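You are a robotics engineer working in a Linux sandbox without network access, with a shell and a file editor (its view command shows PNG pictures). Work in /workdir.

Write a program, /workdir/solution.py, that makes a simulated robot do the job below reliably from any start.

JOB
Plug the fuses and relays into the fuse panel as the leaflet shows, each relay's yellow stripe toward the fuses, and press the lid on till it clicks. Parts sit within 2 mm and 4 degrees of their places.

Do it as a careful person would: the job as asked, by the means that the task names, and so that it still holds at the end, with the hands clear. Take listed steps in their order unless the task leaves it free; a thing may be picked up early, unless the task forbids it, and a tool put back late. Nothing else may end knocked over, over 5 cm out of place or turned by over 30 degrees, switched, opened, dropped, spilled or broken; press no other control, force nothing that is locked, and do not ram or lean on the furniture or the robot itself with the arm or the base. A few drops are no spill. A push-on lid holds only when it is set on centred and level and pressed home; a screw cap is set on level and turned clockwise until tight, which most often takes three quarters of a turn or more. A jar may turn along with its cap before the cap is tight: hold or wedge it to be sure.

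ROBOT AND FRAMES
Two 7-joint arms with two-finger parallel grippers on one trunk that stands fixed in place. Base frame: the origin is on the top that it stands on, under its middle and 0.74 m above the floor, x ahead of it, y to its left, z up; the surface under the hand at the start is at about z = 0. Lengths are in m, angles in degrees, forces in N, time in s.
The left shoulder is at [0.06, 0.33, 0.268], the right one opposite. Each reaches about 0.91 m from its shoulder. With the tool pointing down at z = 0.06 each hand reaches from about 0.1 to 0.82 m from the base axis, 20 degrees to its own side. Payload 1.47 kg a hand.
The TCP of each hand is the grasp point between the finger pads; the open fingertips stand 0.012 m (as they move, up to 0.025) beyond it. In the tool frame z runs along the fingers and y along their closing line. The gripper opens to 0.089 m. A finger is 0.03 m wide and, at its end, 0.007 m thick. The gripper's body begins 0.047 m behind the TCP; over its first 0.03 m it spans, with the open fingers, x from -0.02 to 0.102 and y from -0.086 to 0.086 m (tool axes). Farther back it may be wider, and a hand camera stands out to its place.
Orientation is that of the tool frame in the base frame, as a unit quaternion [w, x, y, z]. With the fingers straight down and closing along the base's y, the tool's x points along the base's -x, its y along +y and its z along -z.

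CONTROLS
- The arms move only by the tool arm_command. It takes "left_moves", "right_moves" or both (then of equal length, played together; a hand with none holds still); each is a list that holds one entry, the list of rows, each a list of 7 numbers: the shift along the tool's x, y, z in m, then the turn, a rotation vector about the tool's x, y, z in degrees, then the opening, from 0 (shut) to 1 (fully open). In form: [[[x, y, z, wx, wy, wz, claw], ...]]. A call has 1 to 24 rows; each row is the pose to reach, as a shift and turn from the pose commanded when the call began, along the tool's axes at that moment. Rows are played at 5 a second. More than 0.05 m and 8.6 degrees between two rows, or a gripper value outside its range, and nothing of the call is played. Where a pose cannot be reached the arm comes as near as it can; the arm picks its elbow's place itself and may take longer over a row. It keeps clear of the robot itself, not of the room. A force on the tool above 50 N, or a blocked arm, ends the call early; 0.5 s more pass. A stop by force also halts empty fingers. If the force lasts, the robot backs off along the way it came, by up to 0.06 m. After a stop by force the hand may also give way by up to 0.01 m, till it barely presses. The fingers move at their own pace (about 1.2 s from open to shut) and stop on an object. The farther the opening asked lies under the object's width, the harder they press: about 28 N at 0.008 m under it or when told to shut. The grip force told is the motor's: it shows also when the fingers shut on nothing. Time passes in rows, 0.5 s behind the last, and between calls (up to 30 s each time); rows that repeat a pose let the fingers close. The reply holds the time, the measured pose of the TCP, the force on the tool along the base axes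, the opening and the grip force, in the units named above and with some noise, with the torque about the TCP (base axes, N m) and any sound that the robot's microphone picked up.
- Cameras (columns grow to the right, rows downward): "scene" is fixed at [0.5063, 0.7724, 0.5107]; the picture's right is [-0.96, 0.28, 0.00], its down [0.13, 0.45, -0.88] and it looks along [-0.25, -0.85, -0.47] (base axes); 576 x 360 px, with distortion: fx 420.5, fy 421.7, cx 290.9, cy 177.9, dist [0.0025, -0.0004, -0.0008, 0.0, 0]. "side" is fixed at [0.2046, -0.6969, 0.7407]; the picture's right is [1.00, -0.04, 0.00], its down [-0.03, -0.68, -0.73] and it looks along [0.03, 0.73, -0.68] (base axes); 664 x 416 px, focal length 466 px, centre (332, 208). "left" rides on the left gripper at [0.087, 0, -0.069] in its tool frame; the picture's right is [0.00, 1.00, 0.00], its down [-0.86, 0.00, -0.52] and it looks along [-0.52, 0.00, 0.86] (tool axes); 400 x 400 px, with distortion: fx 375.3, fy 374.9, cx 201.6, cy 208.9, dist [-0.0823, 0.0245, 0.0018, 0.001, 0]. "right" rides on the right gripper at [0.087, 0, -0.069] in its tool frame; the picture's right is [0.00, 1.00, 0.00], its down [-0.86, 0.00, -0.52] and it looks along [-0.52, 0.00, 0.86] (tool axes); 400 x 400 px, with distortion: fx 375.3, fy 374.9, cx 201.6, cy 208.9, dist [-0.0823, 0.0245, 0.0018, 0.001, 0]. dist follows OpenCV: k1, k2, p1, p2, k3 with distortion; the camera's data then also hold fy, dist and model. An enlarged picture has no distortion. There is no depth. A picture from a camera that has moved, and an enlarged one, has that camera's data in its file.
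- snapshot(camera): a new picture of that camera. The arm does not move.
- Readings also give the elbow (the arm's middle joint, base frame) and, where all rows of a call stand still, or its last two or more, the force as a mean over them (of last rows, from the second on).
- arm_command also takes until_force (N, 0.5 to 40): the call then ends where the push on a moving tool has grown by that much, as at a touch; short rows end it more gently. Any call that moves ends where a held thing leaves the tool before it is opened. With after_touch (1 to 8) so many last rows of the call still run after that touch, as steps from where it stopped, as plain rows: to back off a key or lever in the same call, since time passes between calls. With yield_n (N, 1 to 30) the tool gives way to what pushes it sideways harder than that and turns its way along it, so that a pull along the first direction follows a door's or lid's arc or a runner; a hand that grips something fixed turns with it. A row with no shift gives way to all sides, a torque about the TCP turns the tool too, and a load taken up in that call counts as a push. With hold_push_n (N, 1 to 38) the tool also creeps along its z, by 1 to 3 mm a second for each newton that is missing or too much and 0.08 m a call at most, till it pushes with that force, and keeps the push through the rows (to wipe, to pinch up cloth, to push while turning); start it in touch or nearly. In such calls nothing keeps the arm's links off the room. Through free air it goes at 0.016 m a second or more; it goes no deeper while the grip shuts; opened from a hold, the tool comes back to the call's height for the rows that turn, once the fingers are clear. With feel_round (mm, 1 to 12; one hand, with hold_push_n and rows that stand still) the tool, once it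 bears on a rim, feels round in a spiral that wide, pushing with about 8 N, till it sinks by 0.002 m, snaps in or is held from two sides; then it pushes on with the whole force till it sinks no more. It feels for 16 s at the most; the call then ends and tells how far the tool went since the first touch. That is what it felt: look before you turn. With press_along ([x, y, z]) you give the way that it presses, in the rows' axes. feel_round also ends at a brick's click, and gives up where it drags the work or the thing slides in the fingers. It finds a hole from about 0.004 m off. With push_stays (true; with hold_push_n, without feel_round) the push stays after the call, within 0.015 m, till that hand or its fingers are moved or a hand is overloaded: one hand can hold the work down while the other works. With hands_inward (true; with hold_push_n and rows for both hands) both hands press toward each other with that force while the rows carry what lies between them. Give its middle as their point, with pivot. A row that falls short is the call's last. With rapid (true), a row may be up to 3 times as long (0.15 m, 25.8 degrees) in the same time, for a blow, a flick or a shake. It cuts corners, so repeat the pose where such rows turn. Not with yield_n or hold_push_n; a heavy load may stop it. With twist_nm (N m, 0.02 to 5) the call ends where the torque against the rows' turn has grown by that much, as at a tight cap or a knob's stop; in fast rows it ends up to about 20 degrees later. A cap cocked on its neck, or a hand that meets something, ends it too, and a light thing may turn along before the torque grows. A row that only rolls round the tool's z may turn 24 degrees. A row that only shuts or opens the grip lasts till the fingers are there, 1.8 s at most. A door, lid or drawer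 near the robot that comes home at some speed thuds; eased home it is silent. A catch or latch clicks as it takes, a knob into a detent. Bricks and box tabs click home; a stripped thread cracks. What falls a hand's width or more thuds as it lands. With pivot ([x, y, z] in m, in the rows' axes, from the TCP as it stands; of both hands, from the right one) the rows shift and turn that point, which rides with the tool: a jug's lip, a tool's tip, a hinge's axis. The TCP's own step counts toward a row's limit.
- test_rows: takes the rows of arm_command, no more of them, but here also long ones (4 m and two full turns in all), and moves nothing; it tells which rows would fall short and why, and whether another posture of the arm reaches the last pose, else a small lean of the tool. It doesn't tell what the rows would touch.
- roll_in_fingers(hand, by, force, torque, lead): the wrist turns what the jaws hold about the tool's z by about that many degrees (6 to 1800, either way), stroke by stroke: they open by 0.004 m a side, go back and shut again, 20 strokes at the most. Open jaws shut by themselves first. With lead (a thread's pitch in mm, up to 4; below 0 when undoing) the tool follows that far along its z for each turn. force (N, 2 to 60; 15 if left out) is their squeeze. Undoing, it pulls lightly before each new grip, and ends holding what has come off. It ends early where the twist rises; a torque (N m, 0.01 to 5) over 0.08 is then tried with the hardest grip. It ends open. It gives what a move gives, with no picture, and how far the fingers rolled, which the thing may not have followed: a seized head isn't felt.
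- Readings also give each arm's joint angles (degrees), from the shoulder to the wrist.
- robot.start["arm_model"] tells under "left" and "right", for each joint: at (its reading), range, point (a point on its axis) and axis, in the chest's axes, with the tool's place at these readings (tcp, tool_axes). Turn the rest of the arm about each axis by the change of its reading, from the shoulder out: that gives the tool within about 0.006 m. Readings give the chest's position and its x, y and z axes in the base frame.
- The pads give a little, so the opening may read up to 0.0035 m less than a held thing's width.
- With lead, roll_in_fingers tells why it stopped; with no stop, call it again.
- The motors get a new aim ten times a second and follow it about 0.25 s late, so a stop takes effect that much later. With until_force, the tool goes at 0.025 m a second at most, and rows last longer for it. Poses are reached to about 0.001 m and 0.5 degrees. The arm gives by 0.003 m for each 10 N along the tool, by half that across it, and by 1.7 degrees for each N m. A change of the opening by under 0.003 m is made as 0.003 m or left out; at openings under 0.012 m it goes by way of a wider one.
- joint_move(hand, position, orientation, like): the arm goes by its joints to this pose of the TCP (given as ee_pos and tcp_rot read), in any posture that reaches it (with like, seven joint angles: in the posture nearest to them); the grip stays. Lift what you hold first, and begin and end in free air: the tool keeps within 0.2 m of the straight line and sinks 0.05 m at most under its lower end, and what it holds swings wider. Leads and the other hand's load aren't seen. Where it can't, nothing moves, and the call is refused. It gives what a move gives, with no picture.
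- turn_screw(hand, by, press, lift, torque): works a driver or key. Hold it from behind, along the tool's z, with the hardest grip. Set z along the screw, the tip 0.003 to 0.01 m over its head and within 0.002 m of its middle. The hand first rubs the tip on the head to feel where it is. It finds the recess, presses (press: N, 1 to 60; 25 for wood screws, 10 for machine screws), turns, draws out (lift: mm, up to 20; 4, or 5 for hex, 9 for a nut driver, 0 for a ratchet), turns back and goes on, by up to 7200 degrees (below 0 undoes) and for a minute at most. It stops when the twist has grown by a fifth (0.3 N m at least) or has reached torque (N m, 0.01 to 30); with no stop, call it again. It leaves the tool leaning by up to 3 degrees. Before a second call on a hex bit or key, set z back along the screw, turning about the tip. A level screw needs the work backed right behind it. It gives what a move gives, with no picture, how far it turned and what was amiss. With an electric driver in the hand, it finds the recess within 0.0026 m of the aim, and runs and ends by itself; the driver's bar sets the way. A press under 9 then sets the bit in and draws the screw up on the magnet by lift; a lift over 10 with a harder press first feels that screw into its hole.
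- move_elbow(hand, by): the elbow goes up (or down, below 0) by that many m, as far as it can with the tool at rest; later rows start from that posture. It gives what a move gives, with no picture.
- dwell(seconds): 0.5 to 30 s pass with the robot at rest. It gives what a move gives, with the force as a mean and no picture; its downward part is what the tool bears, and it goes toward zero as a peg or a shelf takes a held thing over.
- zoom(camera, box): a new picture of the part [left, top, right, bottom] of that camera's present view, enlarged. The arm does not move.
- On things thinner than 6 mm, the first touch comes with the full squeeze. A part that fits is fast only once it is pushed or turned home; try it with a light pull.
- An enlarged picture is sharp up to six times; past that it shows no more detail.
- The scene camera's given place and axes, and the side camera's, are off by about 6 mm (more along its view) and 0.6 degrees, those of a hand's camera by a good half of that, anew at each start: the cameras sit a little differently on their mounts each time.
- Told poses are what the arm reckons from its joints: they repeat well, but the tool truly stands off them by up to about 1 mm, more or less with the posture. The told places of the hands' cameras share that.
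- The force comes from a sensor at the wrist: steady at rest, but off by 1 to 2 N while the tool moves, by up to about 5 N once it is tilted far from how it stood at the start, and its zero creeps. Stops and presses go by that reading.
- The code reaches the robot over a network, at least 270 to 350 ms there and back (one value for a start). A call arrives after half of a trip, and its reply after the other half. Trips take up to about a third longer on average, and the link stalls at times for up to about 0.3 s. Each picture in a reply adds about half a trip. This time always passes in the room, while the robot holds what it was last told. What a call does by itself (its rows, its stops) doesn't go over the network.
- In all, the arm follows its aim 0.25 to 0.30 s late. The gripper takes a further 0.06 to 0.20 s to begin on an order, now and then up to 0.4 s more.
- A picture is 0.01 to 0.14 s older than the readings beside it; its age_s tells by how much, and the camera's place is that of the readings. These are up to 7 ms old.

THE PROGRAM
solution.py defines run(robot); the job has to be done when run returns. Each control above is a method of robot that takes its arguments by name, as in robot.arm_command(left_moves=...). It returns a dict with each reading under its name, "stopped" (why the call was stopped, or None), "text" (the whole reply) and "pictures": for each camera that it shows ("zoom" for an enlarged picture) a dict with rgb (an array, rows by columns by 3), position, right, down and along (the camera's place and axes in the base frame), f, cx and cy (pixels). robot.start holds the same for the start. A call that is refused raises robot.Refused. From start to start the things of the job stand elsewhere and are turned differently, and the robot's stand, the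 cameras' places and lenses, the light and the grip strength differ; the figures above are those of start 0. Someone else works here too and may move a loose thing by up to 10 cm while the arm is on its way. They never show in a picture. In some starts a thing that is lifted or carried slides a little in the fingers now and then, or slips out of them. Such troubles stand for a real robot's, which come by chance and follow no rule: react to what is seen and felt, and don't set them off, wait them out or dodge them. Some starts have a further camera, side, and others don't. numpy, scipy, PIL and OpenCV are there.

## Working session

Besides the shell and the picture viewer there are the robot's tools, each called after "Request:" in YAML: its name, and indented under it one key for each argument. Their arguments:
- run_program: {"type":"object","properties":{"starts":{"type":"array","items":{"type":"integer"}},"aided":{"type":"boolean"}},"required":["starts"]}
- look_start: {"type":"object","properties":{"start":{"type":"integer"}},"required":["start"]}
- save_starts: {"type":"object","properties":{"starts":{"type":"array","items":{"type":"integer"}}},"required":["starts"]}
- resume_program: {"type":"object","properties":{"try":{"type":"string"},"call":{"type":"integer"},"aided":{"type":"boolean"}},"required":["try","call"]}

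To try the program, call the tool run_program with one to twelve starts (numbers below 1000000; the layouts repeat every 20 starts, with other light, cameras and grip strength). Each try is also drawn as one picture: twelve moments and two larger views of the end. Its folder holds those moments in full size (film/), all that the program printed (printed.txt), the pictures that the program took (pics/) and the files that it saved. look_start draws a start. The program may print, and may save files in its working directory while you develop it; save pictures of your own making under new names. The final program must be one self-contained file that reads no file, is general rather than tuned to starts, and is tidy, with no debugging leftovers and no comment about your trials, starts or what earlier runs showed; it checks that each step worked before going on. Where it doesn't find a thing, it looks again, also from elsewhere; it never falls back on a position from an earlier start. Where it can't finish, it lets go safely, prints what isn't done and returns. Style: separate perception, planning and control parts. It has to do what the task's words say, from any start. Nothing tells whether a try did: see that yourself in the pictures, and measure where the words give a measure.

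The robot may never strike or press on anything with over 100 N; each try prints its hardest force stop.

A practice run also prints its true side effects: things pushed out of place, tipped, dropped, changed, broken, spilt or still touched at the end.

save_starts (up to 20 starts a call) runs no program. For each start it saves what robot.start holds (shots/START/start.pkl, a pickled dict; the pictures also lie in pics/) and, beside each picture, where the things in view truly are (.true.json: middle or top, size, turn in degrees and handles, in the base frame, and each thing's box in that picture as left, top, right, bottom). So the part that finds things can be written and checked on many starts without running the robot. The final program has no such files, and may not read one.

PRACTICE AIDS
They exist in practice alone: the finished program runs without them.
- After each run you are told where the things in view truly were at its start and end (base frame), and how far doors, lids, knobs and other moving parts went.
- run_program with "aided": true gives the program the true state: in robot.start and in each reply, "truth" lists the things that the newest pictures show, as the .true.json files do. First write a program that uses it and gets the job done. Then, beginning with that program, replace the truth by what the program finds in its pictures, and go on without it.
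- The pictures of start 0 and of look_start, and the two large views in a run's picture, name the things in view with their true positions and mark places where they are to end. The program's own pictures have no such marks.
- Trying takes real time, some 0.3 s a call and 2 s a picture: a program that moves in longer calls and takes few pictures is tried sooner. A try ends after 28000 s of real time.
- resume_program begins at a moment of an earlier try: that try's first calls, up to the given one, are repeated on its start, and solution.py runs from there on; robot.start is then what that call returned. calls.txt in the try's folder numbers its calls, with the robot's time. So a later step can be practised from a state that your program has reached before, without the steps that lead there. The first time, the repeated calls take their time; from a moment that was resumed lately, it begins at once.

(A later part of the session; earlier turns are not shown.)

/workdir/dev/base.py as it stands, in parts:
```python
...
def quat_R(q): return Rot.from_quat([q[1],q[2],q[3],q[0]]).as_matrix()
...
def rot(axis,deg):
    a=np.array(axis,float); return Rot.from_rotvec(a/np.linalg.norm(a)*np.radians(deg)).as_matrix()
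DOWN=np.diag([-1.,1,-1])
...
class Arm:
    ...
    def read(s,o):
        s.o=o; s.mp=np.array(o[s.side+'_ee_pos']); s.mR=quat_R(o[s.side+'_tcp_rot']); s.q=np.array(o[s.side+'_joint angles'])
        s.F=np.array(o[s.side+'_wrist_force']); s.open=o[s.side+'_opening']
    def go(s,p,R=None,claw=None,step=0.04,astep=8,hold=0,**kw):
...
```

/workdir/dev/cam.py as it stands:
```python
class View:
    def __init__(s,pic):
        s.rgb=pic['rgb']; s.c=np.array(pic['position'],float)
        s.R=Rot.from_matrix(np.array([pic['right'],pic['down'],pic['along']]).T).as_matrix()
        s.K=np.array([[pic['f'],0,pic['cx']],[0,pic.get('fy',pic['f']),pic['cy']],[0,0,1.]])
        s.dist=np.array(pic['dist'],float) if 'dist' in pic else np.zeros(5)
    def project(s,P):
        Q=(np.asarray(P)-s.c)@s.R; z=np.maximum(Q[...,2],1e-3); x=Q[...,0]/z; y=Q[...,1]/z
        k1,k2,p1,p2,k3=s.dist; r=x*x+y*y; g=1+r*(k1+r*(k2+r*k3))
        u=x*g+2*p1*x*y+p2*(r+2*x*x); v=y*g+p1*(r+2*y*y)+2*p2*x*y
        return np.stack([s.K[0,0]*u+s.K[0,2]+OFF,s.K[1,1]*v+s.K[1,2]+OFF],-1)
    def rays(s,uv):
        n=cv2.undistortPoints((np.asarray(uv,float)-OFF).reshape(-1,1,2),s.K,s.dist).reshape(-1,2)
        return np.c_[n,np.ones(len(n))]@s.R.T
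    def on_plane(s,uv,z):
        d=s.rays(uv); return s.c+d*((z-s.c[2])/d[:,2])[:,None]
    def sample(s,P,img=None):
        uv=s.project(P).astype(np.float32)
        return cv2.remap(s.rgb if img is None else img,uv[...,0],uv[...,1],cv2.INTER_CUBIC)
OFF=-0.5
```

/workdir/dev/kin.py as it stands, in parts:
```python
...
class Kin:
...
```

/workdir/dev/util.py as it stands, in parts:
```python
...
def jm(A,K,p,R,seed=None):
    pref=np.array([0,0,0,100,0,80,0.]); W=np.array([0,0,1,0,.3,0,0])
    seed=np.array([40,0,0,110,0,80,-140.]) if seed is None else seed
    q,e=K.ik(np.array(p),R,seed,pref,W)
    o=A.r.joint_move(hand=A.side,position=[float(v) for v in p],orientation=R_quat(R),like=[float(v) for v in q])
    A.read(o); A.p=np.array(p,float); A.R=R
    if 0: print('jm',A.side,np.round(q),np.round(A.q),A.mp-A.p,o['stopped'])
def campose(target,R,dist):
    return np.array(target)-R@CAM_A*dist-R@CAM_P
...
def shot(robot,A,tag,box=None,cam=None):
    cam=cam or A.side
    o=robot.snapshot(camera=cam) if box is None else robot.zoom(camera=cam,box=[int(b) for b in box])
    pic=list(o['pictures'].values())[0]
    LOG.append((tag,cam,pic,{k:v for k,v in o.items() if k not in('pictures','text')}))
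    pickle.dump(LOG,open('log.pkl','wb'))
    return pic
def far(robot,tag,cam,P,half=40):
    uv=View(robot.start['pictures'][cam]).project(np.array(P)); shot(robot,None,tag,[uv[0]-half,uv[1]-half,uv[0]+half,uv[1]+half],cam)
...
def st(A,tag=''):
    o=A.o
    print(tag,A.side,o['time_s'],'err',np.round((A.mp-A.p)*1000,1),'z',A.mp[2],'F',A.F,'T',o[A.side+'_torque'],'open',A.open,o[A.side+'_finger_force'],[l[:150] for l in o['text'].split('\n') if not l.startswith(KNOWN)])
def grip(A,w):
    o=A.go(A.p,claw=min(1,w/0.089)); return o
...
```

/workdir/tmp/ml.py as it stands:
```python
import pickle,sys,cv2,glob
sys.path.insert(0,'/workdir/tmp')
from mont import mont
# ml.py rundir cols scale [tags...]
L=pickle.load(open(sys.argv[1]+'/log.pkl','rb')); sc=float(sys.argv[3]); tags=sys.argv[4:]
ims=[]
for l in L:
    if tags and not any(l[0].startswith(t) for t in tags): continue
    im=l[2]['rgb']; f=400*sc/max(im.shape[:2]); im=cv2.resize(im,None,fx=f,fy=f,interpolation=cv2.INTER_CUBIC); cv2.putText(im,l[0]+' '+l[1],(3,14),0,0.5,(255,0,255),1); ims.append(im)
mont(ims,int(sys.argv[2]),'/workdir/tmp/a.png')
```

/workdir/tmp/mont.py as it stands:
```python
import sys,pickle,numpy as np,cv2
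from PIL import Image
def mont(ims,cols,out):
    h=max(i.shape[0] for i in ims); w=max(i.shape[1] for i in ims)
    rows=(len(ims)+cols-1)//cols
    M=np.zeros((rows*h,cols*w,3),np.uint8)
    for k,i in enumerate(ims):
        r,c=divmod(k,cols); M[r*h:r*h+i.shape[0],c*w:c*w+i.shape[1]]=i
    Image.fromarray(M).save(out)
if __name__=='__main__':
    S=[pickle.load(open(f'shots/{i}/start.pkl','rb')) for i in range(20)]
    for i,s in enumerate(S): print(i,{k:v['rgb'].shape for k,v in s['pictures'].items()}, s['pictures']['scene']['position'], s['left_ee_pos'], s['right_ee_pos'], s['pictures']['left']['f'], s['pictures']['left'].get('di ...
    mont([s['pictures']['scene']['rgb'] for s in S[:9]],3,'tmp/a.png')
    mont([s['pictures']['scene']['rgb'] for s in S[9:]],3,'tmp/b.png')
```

Request:
run_program:
  starts: [0]
  aided: true

```text
start 0: the program ran to its end; ended at 236 s after 148 calls; force stops 0; side effects: none; picture: runs/007_start0/film.png
truly, at the start (base frame, m): maxi fuse middle [0.472, 0.114, 0.004], turned -44.0 degrees; maxi fuse middle [0.456, 0.228, 0.004], turned -180.0 degrees; maxi fuse middle [0.362, 0.309, 0.004], turned -51.0 degrees; maxi fuse middle [0.089, 0.062, 0.004], turned 164.0 degrees; maxi fuse middle [0.196, 0.205, 0.004], turned 136.0 degrees; maxi fuse middle [0.4, 0.105, 0.004], turned 137.0 degrees; plug-in relay middle [0.173, -0.29, 0.014], turned -91.0 degrees; plug-in relay middle [0.457, -0.324, 0.014], turned -85.0 degrees; plug-in relay middle [0.225, 0.014, 0.014], turned 19.0 degrees; plug-in relay middle [0.212, -0.131, 0.014], turned 17.0 degrees; fuse panel lid middle [0.428, -0.055, 0.031], turned -92.0 degrees; fuse leaflet middle [0.639, -0.127, 0.133], turned -87.0 degrees
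truly, at the end (base frame, m): maxi fuse middle [0.472, 0.114, 0.004], turned -44.0 degrees; maxi fuse middle [0.456, 0.228, 0.004], turned -180.0 degrees; maxi fuse middle [0.286, -0.065, 0.041], turned 90.0 degrees; maxi fuse middle [0.089, 0.062, 0.004], turned 164.0 degrees; maxi fuse middle [0.196, 0.205, 0.004], turned 136.0 degrees; maxi fuse middle [0.4, 0.105, 0.004], turned 137.0 degrees; plug-in relay middle [0.173, -0.29, 0.014], turned -91.0 degrees; plug-in relay middle [0.329, -0.118, 0.052], turned -91.0 degrees; plug-in relay middle [0.225, 0.014, 0.014], turned 19.0 degrees; plug-in relay middle [0.212, -0.131, 0.014], turned 17.0 degrees; fuse panel lid middle [0.428, -0.055, 0.031], turned -92.0 degrees; fuse leaflet middle [0.639, -0.127, 0.133], turned -87.0 degrees
  -0.3  0.6]
left 5.6 f 10 right 94.0 err [0. 0. 0.] z 0.0783 F [-0.2 -0.5  8.1] T [-0.03, 0.08, -0.01] open 0.0087 27.3 []
left 4.8 f 15 right 96.7 err [0. 0. 0.] z 0.0775 F [-1.3 -1.  14.1] T [-0.06, 0.12, -0.01] open 0.0087 28.0 []
left 4.0 f 20 right 99.2 err [0. 0. 0.] z 0.0767 F [-1.1 -0.8 19.4] T [-0.01, 0.1, 0.0] open 0.0087 27.7 []
left -0.4 f 25 right 101.7 err [0. 0. 0.] z 0.0723 F [-0.5 -1.6 25.3] T [-0.02, 0.2, -0.01] open 0.0087 27.4 ['heard: snap']
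left -0.4 f 30 right 104.2 err [0. 0. 0.] z 0.0723 F [-0.3 -0.9 30.6] T [-0.06, 0.14, -0.01] open 0.0087 28.1 []
left -0.5 f 35 right 106.7 err [0. 0. 0.] z 0.0722 F [ 0.4 -0.4 35.7] T [-0.05, 0.15, -0.02] open 0.0087 27.5 []
pull right 108.4 err [ 0.  0. -2.] z 0.0722 F [ 0.8 -0.6 31.5] T [0.0, -0.13, 0.0] open 0.0087 27.9 []
pull right 109.5 err [ 0.  0. -4.] z 0.0722 F [ 2.5  1.2 26.4] T [0.03, -0.16, -0.01] open 0.0087 28.0 []
grip right 134.6 err [-0.1  0.2  0.1] z 0.0301 F [ 0.2 -0.1 -0.1] T [0.01, 0.02, 0.01] open 0.0281 28.4 []
both left 148.7 err [ 0.3  0.1 -0.1] z 0.2064 F [ 0.1 -1.7  0.9] T [0.15, 0.05, 0.26] open 0.0281 28.0 []
0 0 0 left 11.0 [ 0.8 -0.4] [0.2 0.4 0.6]
1 0 0 left 10.8 [1.1 0. ] [0.  0.2 0.7]
2 0 0 left 10.7 [ 1.8 -0.2] [0.1 0.4 0.9]
3 0 0 left 10.8 [2.3 0.4] [ 0.7  0.  -0.1]
-1 0 0 left 8.5 [-0.6  0. ] [0.4 0.2 0.8]
-2 0 0 left 7.6 [-0.9  0.1] [ 2.6 -1.3  0.2]
0 1 0 left 7.6 [-0.9  0.3] [ 2.  -0.9  0.6]
0 2 0 left 10.9 [-0.2  1.8] [0.3 0.6 0.6]
0 -1 0 left 8.4 [-0.7  0.1] [0.4 0.6 0.7]
0 -2 0 left 10.8 [ 0.1 -3. ] [0.2 0.6 0.9]
1 0 3 left 10.7 [0.9 0.2] [0.3 0.2 0.8]
1 0 6 left 10.8 [1.6 0. ] [0.3 0.2 1. ]
left 10.5 f 10 left 215.2 err [0. 0. 0.] z 0.0852 F [-0.8  1.5 11.2] T [0.07, 0.04, 0.02] open 0.0281 27.9 []
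left 10.5 f 15 left 217.7 err [0. 0. 0.] z 0.0852 F [-0.7  0.8 14.7] T [0.06, -0.05, 0.0] open 0.0281 27.8 []
left 10.4 f 20 left 220.3 err [0. 0. 0.] z 0.0851 F [-0.8  0.7 19.3] T [0.1, -0.02, 0.08] open 0.0281 27.8 []
left 10.4 f 25 left 222.9 err [0. 0. 0.] z 0.0851 F [-1.5  1.  25. ] T [0.16, -0.09, 0.04] open 0.0281 28.1 []
left 10.6 f 30 left 225.4 err [0. 0. 0.] z 0.0853 F [-2.   0.9 30.7] T [0.09, -0.04, 0.02] open 0.0281 27.7 []
left 10.4 f 35 left 227.9 err [0. 0. 0.] z 0.0851 F [-1.   0.3 34.2] T [0.04, -0.06, -0.06] open 0.0281 28.5 []
pull left 229.6 err [-0.2 -0.1 -2. ] z 0.0851 F [ 0.5 -1.2 30.4] T [-0.02, -0.08, -0.05] open 0.0281 27.7 []
pull left 230.7 err [-0.2 -0.1 -4. ] z 0.0851 F [-0.1 -1.8 27.2] T [-0.1, -0.14, 0.0] open 0.0281 27.8 []
```

```bash
cd /workdir; R=$(ls -d runs/* | tail -1); head -25 $R/printed.txt; python3 tmp/ml.py $R 5 0.95
```

```text
grip left 11.5 err [0.1 0.2 0.1] z 0.0257 F [ 0.2 -0.1  0.1] T [0.01, 0.05, 0.0] open 0.0293 27.7 []
both right 27.8 err [-0.1 -0.6 -0.2] z 0.2049 F [2.3 1.6 0.2] T [-0.02, 0.27, 0.35] open 0.0087 28.0 []
0 0 0 left 6.1 [ 0.8 -0.3] [1.6 0.9 0.2]
1 0 0 left 6.7 [ 0.6 -0.1] [0.9 0.8 0.1]
2 0 0 left 9.3 [ 1.  -0.2] [ 0.1 -0.2  0.5]
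3 0 0 left 11.7 [3.8 1. ] [0.1 0.2 0.4]
-1 0 0 left 7.8 [ 0.8 -0.1] [ 3.2 -0.1  0.2]
-2 0 0 left 11.8 [-3.5  0.3] [ 0.2 -0.1  0.4]
0 1 0 left 6.2 [0.3 0.1] [3.6 0.4 0. ]
0 2 0 left 11.8 [-0.2  2.5] [0.  0.1 0.7]
0 -1 0 left 6.0 [ 0.6 -0.1] [1.9 3.2 0.2]
0 -2 0 left 11.8 [-1.1 -2.5] [0.3 0.  0.3]
1 0 3 left 10.8 [ 0.8 -0.3] [-0.4  0.3  0.6]
1 0 6 left 11.4 [1.2 0. ] [ 0.  -0.3  0.6]
left 5.6 f 10 right 94.0 err [0. 0. 0.] z 0.0783 F [-0.2 -0.5  8.1] T [-0.03, 0.08, -0.01] open 0.0087 27.3 []
left 4.8 f 15 right 96.7 err [0. 0. 0.] z 0.0775 F [-1.3 -1.  14.1] T [-0.06, 0.12, -0.01] open 0.0087 28.0 []
left 4.0 f 20 right 99.2 err [0. 0. 0.] z 0.0767 F [-1.1 -0.8 19.4] T [-0.01, 0.1, 0.0] open 0.0087 27.7 []
left -0.4 f 25 right 101.7 err [0. 0. 0.] z 0.0723 F [-0.5 -1.6 25.3] T [-0.02, 0.2, -0.01] open 0.0087 27.4 ['heard: snap']
left -0.4 f 30 right 104.2 err [0. 0. 0.] z 0.0723 F [-0.3 -0.9 30.6] T [-0.06, 0.14, -0.01] open 0.0087 28.1 []
left -0.5 f 35 right 106.7 err [0. 0. 0.] z 0.0722 F [ 0.4 -0.4 35.7] T [-0.05, 0.15, -0.02] open 0.0087 27.5 []
pull right 108.4 err [ 0.  0. -2.] z 0.0722 F [ 0.8 -0.6 31.5] T [0.0, -0.13, 0.0] open 0.0087 27.9 []
pull right 109.5 err [ 0.  0. -4.] z 0.0722 F [ 2.5  1.2 26.4] T [0.03, -0.16, -0.01] open 0.0087 28.0 []
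grip right 134.6 err [-0.1  0.2  0.1] z 0.0301 F [ 0.2 -0.1 -0.1] T [0.01, 0.02, 0.01] open 0.0281 28.4 []
both left 148.7 err [ 0.3  0.1 -0.1] z 0.2064 F [ 0.1 -1.7  0.9] T [0.15, 0.05, 0.26] open 0.0281 28.0 []
0 0 0 left 11.0 [ 0.8 -0.4] [0.2 0.4 0.6]
```

View /workdir/tmp/a.png

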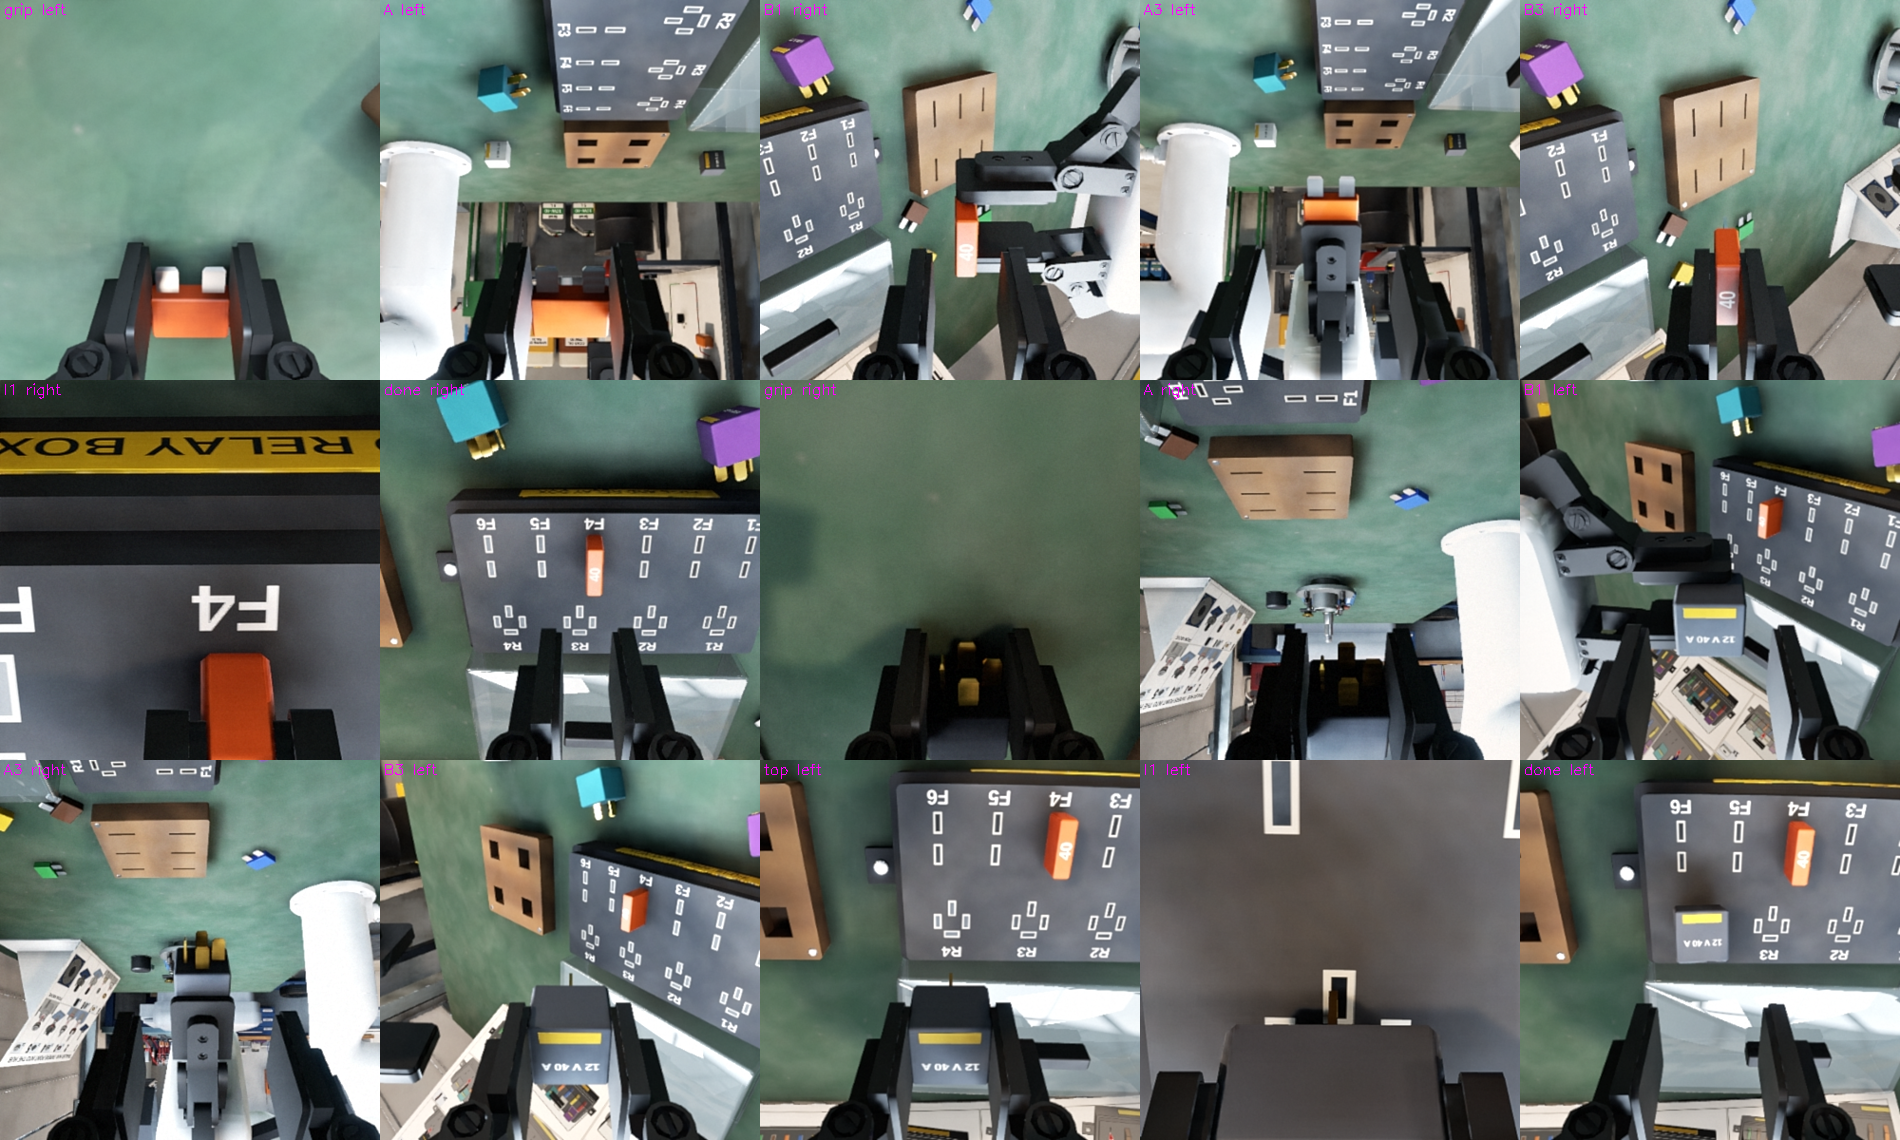

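```bash
cd /workdir; cat > dev/e6.py <<'E'
def run(robot):
    L=Arm(robot,'left'); B=Arm(robot,'right'); K={s:Kin(robot.start,s) for s in('left','right')}
    jm(L,K['left'],[0.3,0.3,0.25],DOWN)
    c=np.array([0.428,-0.055,0.061]); R=rot([0,0,1],88)@DOWN
    for yaw,tilt in ((0,31),(0,-10),(88,0),(-92,0)):
        Rv=rot([0,0,1],yaw)@rot([0,1,0],tilt)@DOWN
        jm(B,K['right'],campose(c,Rv,0.27),Rv); shot(robot,B,'lid'); shot(robot,B,'lidz',[140,148,264,272])
    jm(B,K['right'],c+[0,0,0.12],R); grip(B,0.03); B.go(c+[0,0,0.03]); shot(robot,B,'pre')
    B.go(c+[0,0,0.0],until_force=3); st(B,'touch'); B.go(B.mp+[0,0,0.001]); z0=B.p[2]
    grip(B,0); st(B,'grip'); shot(robot,B,'grip')
    B.go(B.p+[0,0,0.08],hold=3); st(B,'lift'); shot(robot,B,'lift')
    R=rot([0,0,1],90)@DOWN; t=np.array([0.309,-0.0497,0])
    B.go(t+[0,0,z0+0.06],R)
    Rv=rot([0,0,1],90)@rot([0,1,0],-30)@DOWN
    jm(L,K['left'],campose([0.31,0.03,0.04],Rv,0.25),Rv); shot(robot,L,'sideview')
    for dx,dy,yaw in ((0,0,0),(1,0,0),(2,0,0),(3,0,0),(-2,0,0),(0,2,0),(0,3,0),(0,-2,0),(0,0,1.5),(0,0,0)):
        p=t+[dx/1e3,dy/1e3,z0+0.041]
        B.go(p,rot([0,0,1],yaw)@R); B.go(p-[0,0,0.02],until_force=5,step=0.002)
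        print(dx,dy,yaw,'h',round((B.mp[2]-z0)*1000,1),np.round((B.mp-t)[:2]*1000,1),B.F)
        if (dx,dy,yaw)==(0,0,0): shot(robot,L,'rest'); shot(robot,B,'rest')
        B.go(np.r_[B.p[:2],p[2]])
    B.go(p-[0,0,0.02],until_force=5,step=0.002)
    for f in (10,15,20,25,30,35,38):
        B.go(B.p,hold=7,hold_push_n=f); B.p=B.mp.copy(); st(B,'h %.1f f %d'%((B.mp[2]-z0)*1000,f))
    shot(robot,L,'home'); shot(robot,B,'home')
    for k in range(4): B.go(B.p+[0,0,0.004]); st(B,'pull')
    grip(B,0.03); B.go(B.p+[0,0,0.1]); jm(B,K['right'],[0.3,-0.25,0.2],DOWN)
    for yaw,tilt in ((180,-15),(130,-15),(110,10)):
        Rv=rot([0,0,1],yaw)@rot([0,1,0],tilt)@DOWN
        jm(B,K['right'],campose([0,0,0.08],Rv,0.33),Rv); shot(robot,B,'pole')
    jm(B,K['right'],[0.3,-0.05,0.15],DOWN); 
    Rv=rot([0,0,1],90)@rot([0,1,0],-59)@DOWN
    jm(L,K['left'],campose([0.28,-0.05,0.23],Rv,0.35),Rv); shot(robot,L,'hand')
    grip(B,0.042); jm(B,K['right'],[0.3,-0.05,0.15],rot([0,0,1],-90)@DOWN); shot(robot,L,'hand');  shot(robot,L,'hand',[130,60,270,200])
E
cat dev/base.py dev/kin.py dev/cam.py dev/util.py dev/e6.py > solution.py
```

```text
(no output)
```

Request:
run_program:
  starts: [0]
  aided: true

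```text
start 0: the program crashed; ended at 40 s after 25 calls; force stops 0; side effects: fb lid is still touched; picture: runs/008_start0/film.png
truly, at the start (base frame, m): maxi fuse middle [0.472, 0.114, 0.004], turned -44.0 degrees; maxi fuse middle [0.456, 0.228, 0.004], turned -180.0 degrees; maxi fuse middle [0.362, 0.309, 0.004], turned -51.0 degrees; maxi fuse middle [0.089, 0.062, 0.004], turned 164.0 degrees; maxi fuse middle [0.196, 0.205, 0.004], turned 136.0 degrees; maxi fuse middle [0.4, 0.105, 0.004], turned 137.0 degrees; plug-in relay middle [0.173, -0.29, 0.014], turned -91.0 degrees; plug-in relay middle [0.457, -0.324, 0.014], turned -85.0 degrees; plug-in relay middle [0.225, 0.014, 0.014], turned 19.0 degrees; plug-in relay middle [0.212, -0.131, 0.014], turned 17.0 degrees; fuse panel lid middle [0.428, -0.055, 0.031], turned -92.0 degrees; fuse leaflet middle [0.639, -0.127, 0.133], turned -87.0 degrees
truly, at the end (base frame, m): maxi fuse middle [0.472, 0.114, 0.004], turned -44.0 degrees; maxi fuse middle [0.456, 0.228, 0.004], turned -180.0 degrees; maxi fuse middle [0.362, 0.309, 0.004], turned -51.0 degrees; maxi fuse middle [0.089, 0.062, 0.004], turned 164.0 degrees; maxi fuse middle [0.196, 0.205, 0.004], turned 136.0 degrees; maxi fuse middle [0.4, 0.105, 0.004], turned 137.0 degrees; plug-in relay middle [0.173, -0.29, 0.014], turned -91.0 degrees; plug-in relay middle [0.457, -0.324, 0.014], turned -85.0 degrees; plug-in relay middle [0.225, 0.014, 0.014], turned 19.0 degrees; plug-in relay middle [0.212, -0.131, 0.014], turned 17.0 degrees; fuse panel lid middle [0.309, -0.05, 0.09], turned -90.0 degrees; fuse leaflet middle [0.639, -0.127, 0.133], turned -87.0 degrees; trailer hub middle [0.29, 0.585, 0.03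], turned -90.0 degrees
touch right 31.9 err [0. 0. 0.] z 0.0688 F [0.3 0.1 0.8] T [0.02, 0.0, 0.0] open 0.0296 0.0 ["stopped in row 1 (right hand): the force on the tool changed by as much as was asked; the commanded pose now lies on the row's line, as far along as t"]
grip right 34.7 err [-0.1 -0.1  0.2] z 0.07 F [-0.5 -0.5  2.4] T [-0.41, 0.06, -0.15] open 0.0119 27.5 []
lift right 37.1 err [-0.8 -0.2  0.4] z 0.1502 F [ 0.3  0.  -1.5] T [0.0, 0.03, 0.0] open 0.0119 27.9 []
Traceback (most recent call last):
  File "solution.py", line 123, in run
    jm(L,K['left'],campose([0.31,0.03,0.04],Rv,0.25),Rv); shot(robot,L,'sideview')
    ~~^^^^^^^^^^^^^^^^^^^^^^^^^^^^^^^^^^^^^^^^^^^^^^^^^^
  File "solution.py", line 87, in jm
    o=A.r.joint_move(hand=A.side,position=[float(v) for v in p],orientation=R_quat(R),like=[float(v) for v in q])
Refused: it found no way there; nothing moved
```

```bash
cd /workdir; R=$(ls -d runs/* | tail -1); python3 tmp/ml.py $R 6 0.82
```

```text
(no output)
```

View /workdir/tmp/a.png

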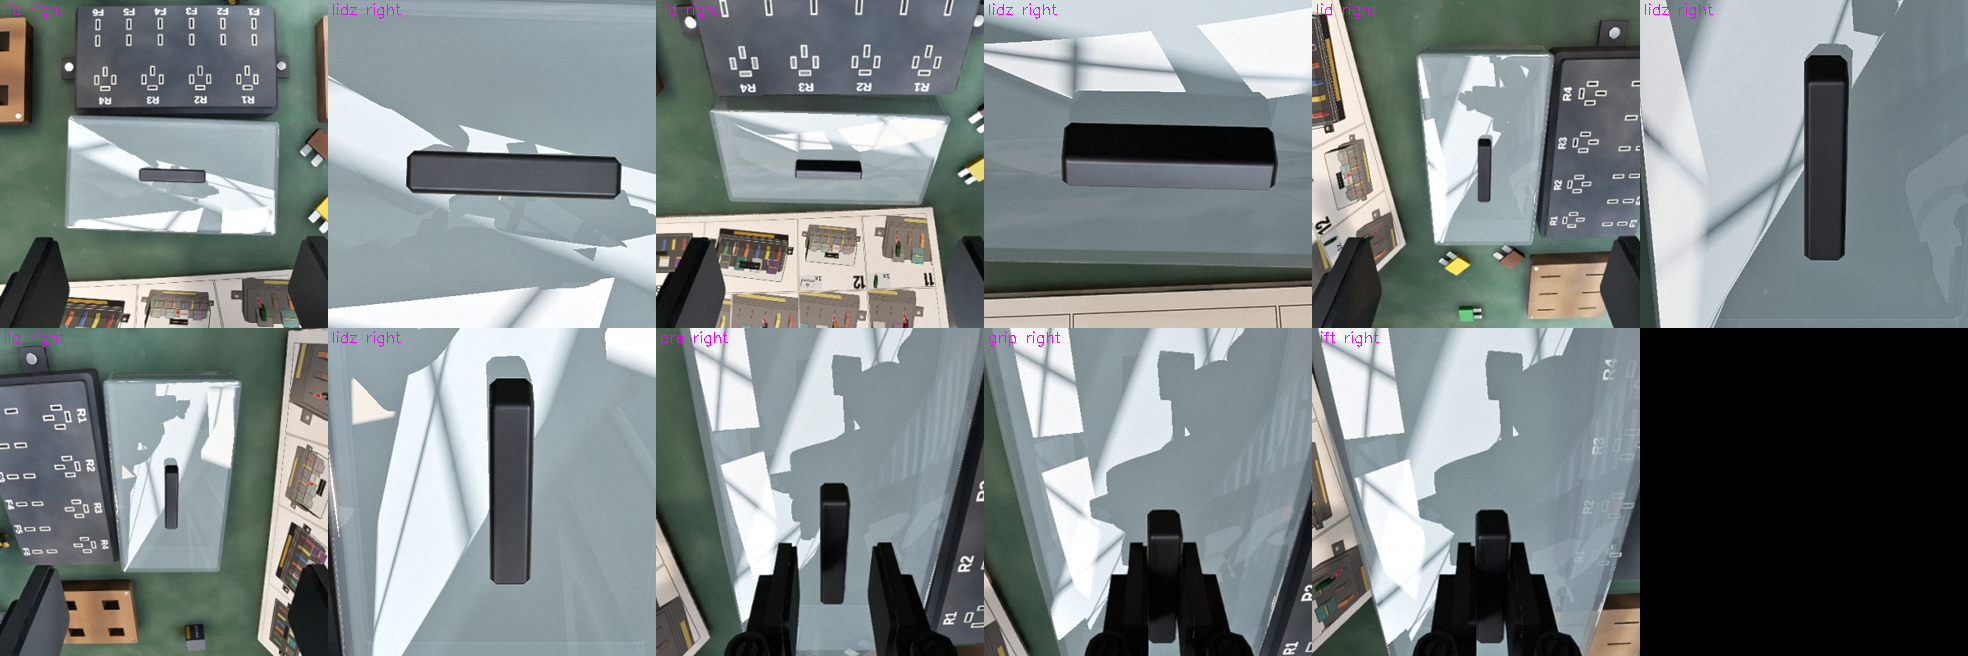

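```bash
cd /workdir; python3 - <<'E'
s=open('dev/e6.py').read()
s=s.replace("    jm(L,K['left'],campose([0.31,0.03,0.04],Rv,0.25),Rv); shot(robot,L,'sideview')\n","")
s=s.replace("shot(robot,L,'rest');","far(robot,'rest','scene',[0.31,0.03,0.04]);").replace("shot(robot,L,'home');","far(robot,'home','scene',[0.31,0.03,0.04]);")
s=s.replace("((0,31),(0,-10),(88,0),(-92,0))","()")
s=s.replace("rot([0,1,0],-59)","rot([0,1,0],-59)").replace("Rv=rot([0,0,1],90)@rot([0,1,0],-59)","Rv=rot([0,0,1],-90)@rot([0,1,0],-59)")
s=s.replace("[0.28,-0.05,0.23],Rv,0.35","[0.28,-0.1,0.23],Rv,0.33").replace("[0.3,-0.05,0.15]","[0.3,-0.1,0.15]").replace("rot([0,0,1],-90)@DOWN); shot","rot([0,0,1],90)@DOWN); shot")
open('dev/e6.py','w').write(s)
E
cat dev/base.py dev/kin.py dev/cam.py dev/util.py dev/e6.py > solution.py
```

```text
(no output)
```

Request:
run_program:
  starts: [0]
  aided: true

```text
start 0: the program ran to its end; ended at 145 s after 76 calls; force stops 0; side effects: none; picture: runs/009_start0/film.png
truly, at the start (base frame, m): maxi fuse middle [0.472, 0.114, 0.004], turned -44.0 degrees; maxi fuse middle [0.456, 0.228, 0.004], turned -180.0 degrees; maxi fuse middle [0.362, 0.309, 0.004], turned -51.0 degrees; maxi fuse middle [0.089, 0.062, 0.004], turned 164.0 degrees; maxi fuse middle [0.196, 0.205, 0.004], turned 136.0 degrees; maxi fuse middle [0.4, 0.105, 0.004], turned 137.0 degrees; plug-in relay middle [0.173, -0.29, 0.014], turned -91.0 degrees; plug-in relay middle [0.457, -0.324, 0.014], turned -85.0 degrees; plug-in relay middle [0.225, 0.014, 0.014], turned 19.0 degrees; plug-in relay middle [0.212, -0.131, 0.014], turned 17.0 degrees; fuse panel lid middle [0.428, -0.055, 0.031], turned -92.0 degrees; fuse leaflet middle [0.639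, -0.127, 0.133], turned -87.0 degrees
truly, at the end (base frame, m): maxi fuse middle [0.472, 0.114, 0.004], turned -44.0 degrees; maxi fuse middle [0.456, 0.228, 0.004], turned -180.0 degrees; maxi fuse middle [0.362, 0.309, 0.004], turned -51.0 degrees; maxi fuse middle [0.089, 0.062, 0.004], turned 164.0 degrees; maxi fuse middle [0.196, 0.205, 0.004], turned 136.0 degrees; maxi fuse middle [0.4, 0.105, 0.004], turned 137.0 degrees; plug-in relay middle [0.173, -0.29, 0.014], turned -91.0 degrees; plug-in relay middle [0.457, -0.324, 0.014], turned -85.0 degrees; plug-in relay middle [0.225, 0.014, 0.014], turned 19.0 degrees; plug-in relay middle [0.212, -0.131, 0.014], turned 17.0 degrees; fuse panel lid middle [0.31, -0.05, 0.058], turned -90.0 degrees; fuse leaflet middle [0.639, -0.127, 0.133], turned -87.0 degrees
touch right 15.0 err [0. 0. 0.] z 0.069 F [-0.1 -0.1  1. ] T [-0.01, 0.02, 0.01] open 0.0296 0.0 ["stopped in row 1 (right hand): the force on the tool changed by as much as was asked; the commanded pose now lies on the row's line, as far along as t"]
grip right 18.0 err [-0.3 -0.3 -0.3] z 0.0697 F [-1.2  0.   2.1] T [-0.43, 0.14, -0.14] open 0.0119 28.3 []
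lift right 20.6 err [ 0.1 -0.4 -0.2] z 0.1498 F [ 0.1  0.  -1.5] T [0.0, 0.0, 0.0] open 0.0119 27.8 []
0 0 0 h 28.1 [ 0.4 -0.4] [ 0.5 -0.4  0.6]
1 0 0 h 28.5 [ 0.4 -0.1] [ 0.5 -0.2 -1.4]
2 0 0 h 28.8 [1.2 0.1] [ 0.  -0.7 -1.3]
3 0 0 h 36.0 [4.  0.9] [ 0.  -0.1 -1.5]
-2 0 0 h 35.7 [-1.7 -0.1] [ 0.1 -0.1 -1.5]
0 2 0 h 29.0 [0.2 0.7] [ 1.4 -3.4 -0.1]
0 3 0 h 34.7 [0.3 4.1] [ 0.2  0.3 -1.8]
0 -2 0 h 28.6 [-0.1 -1.3] [ 3.1  2.  -1.8]
0 0 1.5 h 35.8 [-0.4 -0.3] [0.1 0.6 0.5]
0 0 0 h 29.2 [ 0.3 -0.1] [ 1.3  1.  -0.8]
h 28.2 f 10 right 79.3 err [0. 0. 0.] z 0.0982 F [ 0.4 -2.2  8.2] T [0.28, 0.12, 0.01] open 0.0119 27.9 []
h 27.0 f 15 right 81.9 err [0. 0. 0.] z 0.097 F [-1.  -5.  12.8] T [0.02, 0.01, -0.09] open 0.0119 27.8 ['heard: snap']
h 26.9 f 20 right 84.4 err [0. 0. 0.] z 0.0969 F [-1.8 -8.8 18.7] T [0.09, 0.09, 0.01] open 0.0119 27.5 []
h 26.9 f 25 right 86.9 err [0. 0. 0.] z 0.0969 F [ -3.3 -10.6  23.4] T [0.13, 0.16, 0.15] open 0.0119 28.0 []
h 26.9 f 30 right 89.4 err [0. 0. 0.] z 0.0969 F [ -4.9 -12.3  28.1] T [0.03, 0.2, 0.08] open 0.0119 27.8 []
h 26.8 f 35 right 91.9 err [0. 0. 0.] z 0.0968 F [ -6.7 -12.7  34.2] T [-0.1, 0.22, 0.07] open 0.0119 27.8 []
h 26.8 f 38 right 94.5 err [0. 0. 0.] z 0.0968 F [ -7.4 -13.5  36.6] T [-0.15, 0.24, 0.07] open 0.0119 28.0 []
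pull right 96.7 err [ 0.  0. -4.] z 0.0968 F [-4.1 -9.8 27.1] T [-0.27, 0.14, 0.08] open 0.0119 28.1 []
pull right 97.8 err [-0.1  0.  -8. ] z 0.0968 F [-1.  -6.1 17.1] T [0.08, 0.14, 0.18] open 0.0119 27.8 []
pull right 98.9 err [ -0.1   0.  -12. ] z 0.0968 F [ 1.6 -4.8  8.5] T [0.19, 0.04, 0.19] open 0.0119 27.4 []
pull right 100.1 err [ -0.1   0.  -16. ] z 0.0968 F [ 5.3 -0.7 -1.2] T [-0.08, -0.12, -0.03] open 0.0119 27.4 []
```

```bash
cd /workdir; R=$(ls -d runs/* | tail -1); python3 tmp/ml.py $R 4 1.2 rest home pole hand
```

```text
(no output)
```

View /workdir/tmp/a.png

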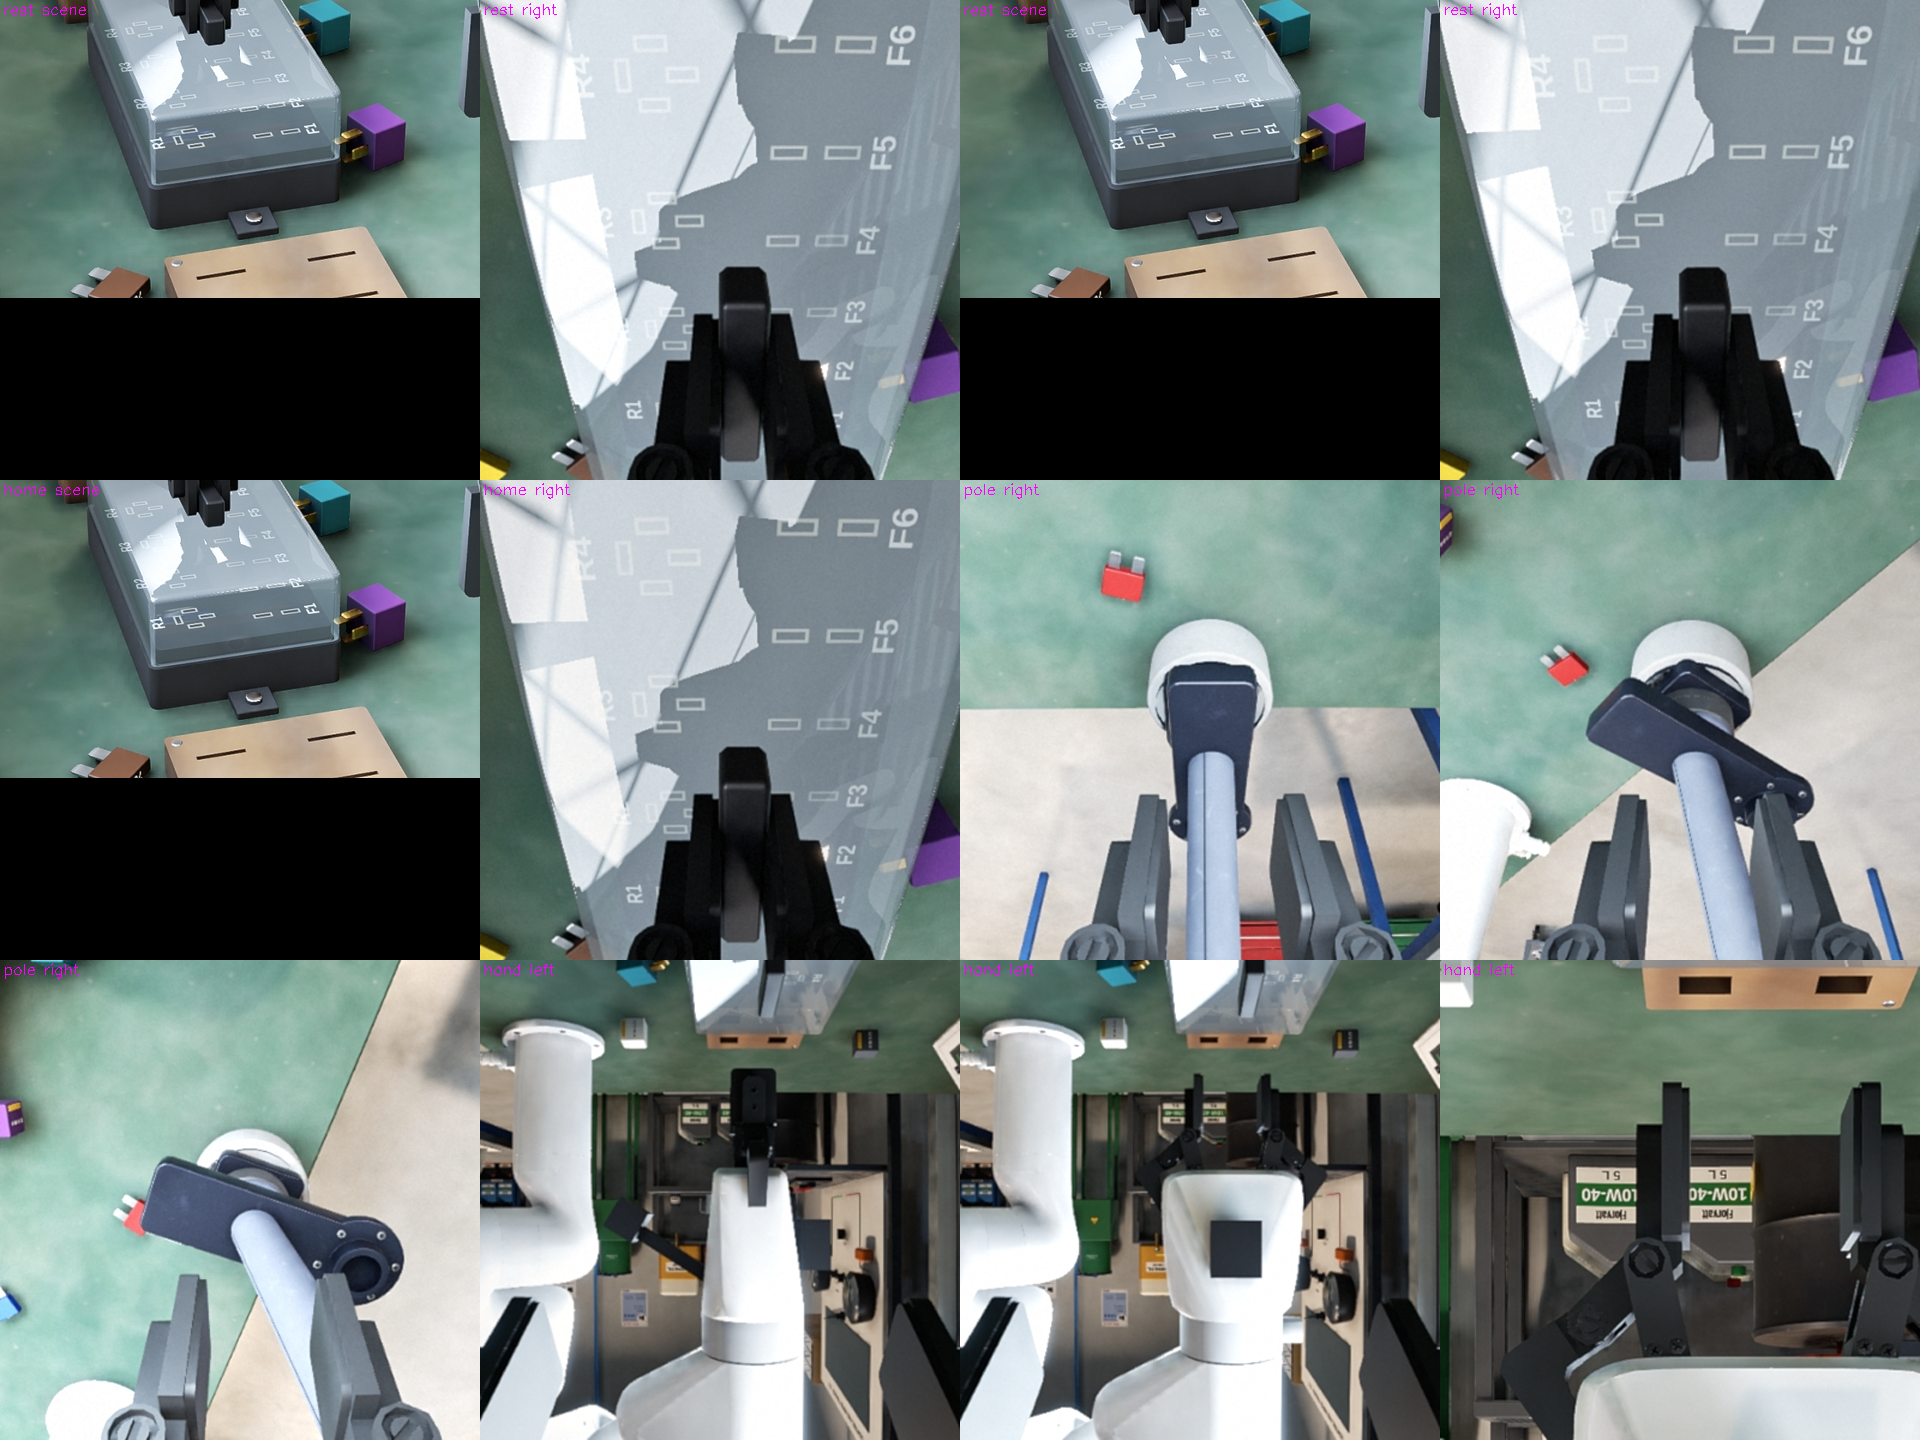

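```bash
cd /workdir; cat > tmp/meas.py <<'E'
exec(open('dev/base.py').read()); exec(open('dev/cam.py').read())
import sys; sys.path.insert(0,'tmp')
from mont import mont
np.set_printoptions(precision=1,suppress=True,linewidth=170)
CAL={'left':[0.52,-1.34,-3.99,0.28,-0.27,-0.53],'right':[-4.85,-2.86,-4.08,0.24,-0.2,0.34]}
def V(l):
    v=View(l[2])
    if l[1] in CAL:
        c=np.array(CAL[l[1]]); v.c=v.c+v.R@c[:3]/1e3; v.R=v.R@Rot.from_rotvec(np.radians(c[3:])).as_matrix()
    return v
def ortho(v,o,a,b,ra,rb,s,grid=0.01,gamma=0.6):
    A,B=np.meshgrid(np.arange(*ra,s),np.arange(*rb,s))
    im=v.sample(np.array(o)+A[...,None]*np.array(a)+B[...,None]*np.array(b))
    im=((im/255.)**gamma*255).astype(np.uint8)
    for g in np.arange(np.ceil(ra[0]/grid),ra[1]/grid):
        x=int(round((g*grid-ra[0])/s)); im[::3,min(x,im.shape[1]-1)]=(255,0,0); cv2.putText(im,str(int(round(g*grid*1000))),(x+1,10),0,0.3,(255,255,0))
    for g in np.arange(np.ceil(rb[0]/grid),rb[1]/grid):
        y=int(round((g*grid-rb[0])/s)); im[min(y,im.shape[0]-1),::3]=(255,0,0); cv2.putText(im,str(int(round(g*grid*1000))),(1,y-1),0,0.3,(255,255,0))
    return im
def load(r): return pickle.load(open(f'runs/{r}/log.pkl','rb'))
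E
cat > tmp/t.py <<'E'
exec(open('tmp/meas.py').read())
L=load('009_start0'); H=[l for l in L if l[0]=='hand']
ims=[]
for l,ax,off,ra,rb,s in ((H[0],0,0,(-.08,.12),(-.2,.035),.0003),(H[1],1,0,(-.1,.1),(-.2,.035),.0003),(H[2],1,0.008,(-.06,.06),(-.08,.035),.00017)):
    R=quat_R(l[3]['right_tcp_rot']); p=np.array(l[3]['right_ee_pos'])+[0.0013,-0.0009,0]
    ims.append(ortho(V(l),p+off*R[:,0],R[:,ax],R[:,2],ra,rb,s,gamma=0.5))
mont(ims,3,'tmp/a.png')
P=[l for l in L if l[0]=='pole']; ims=[]
for z in (0.04,0.095):
  for l in P: ims.append(ortho(V(l),[0,0,z],[1,0,0],[0,1,0],(-.13,.11),(-.08,.08),.0004,0.02,0.8))
mont(ims,3,'tmp/b.png')
E
python3 tmp/t.py
```

```text
Traceback (most recent call last):
  File "/workdir/tmp/t.py", line 5, in <module>
    R=quat_R(l[3]['right_tcp_rot']); p=np.array(l[3]['right_ee_pos'])+[0.0013,-0.0009,0]
             ~~~~^^^^^^^^^^^^^^^^^
KeyError: 'right_tcp_rot'
```

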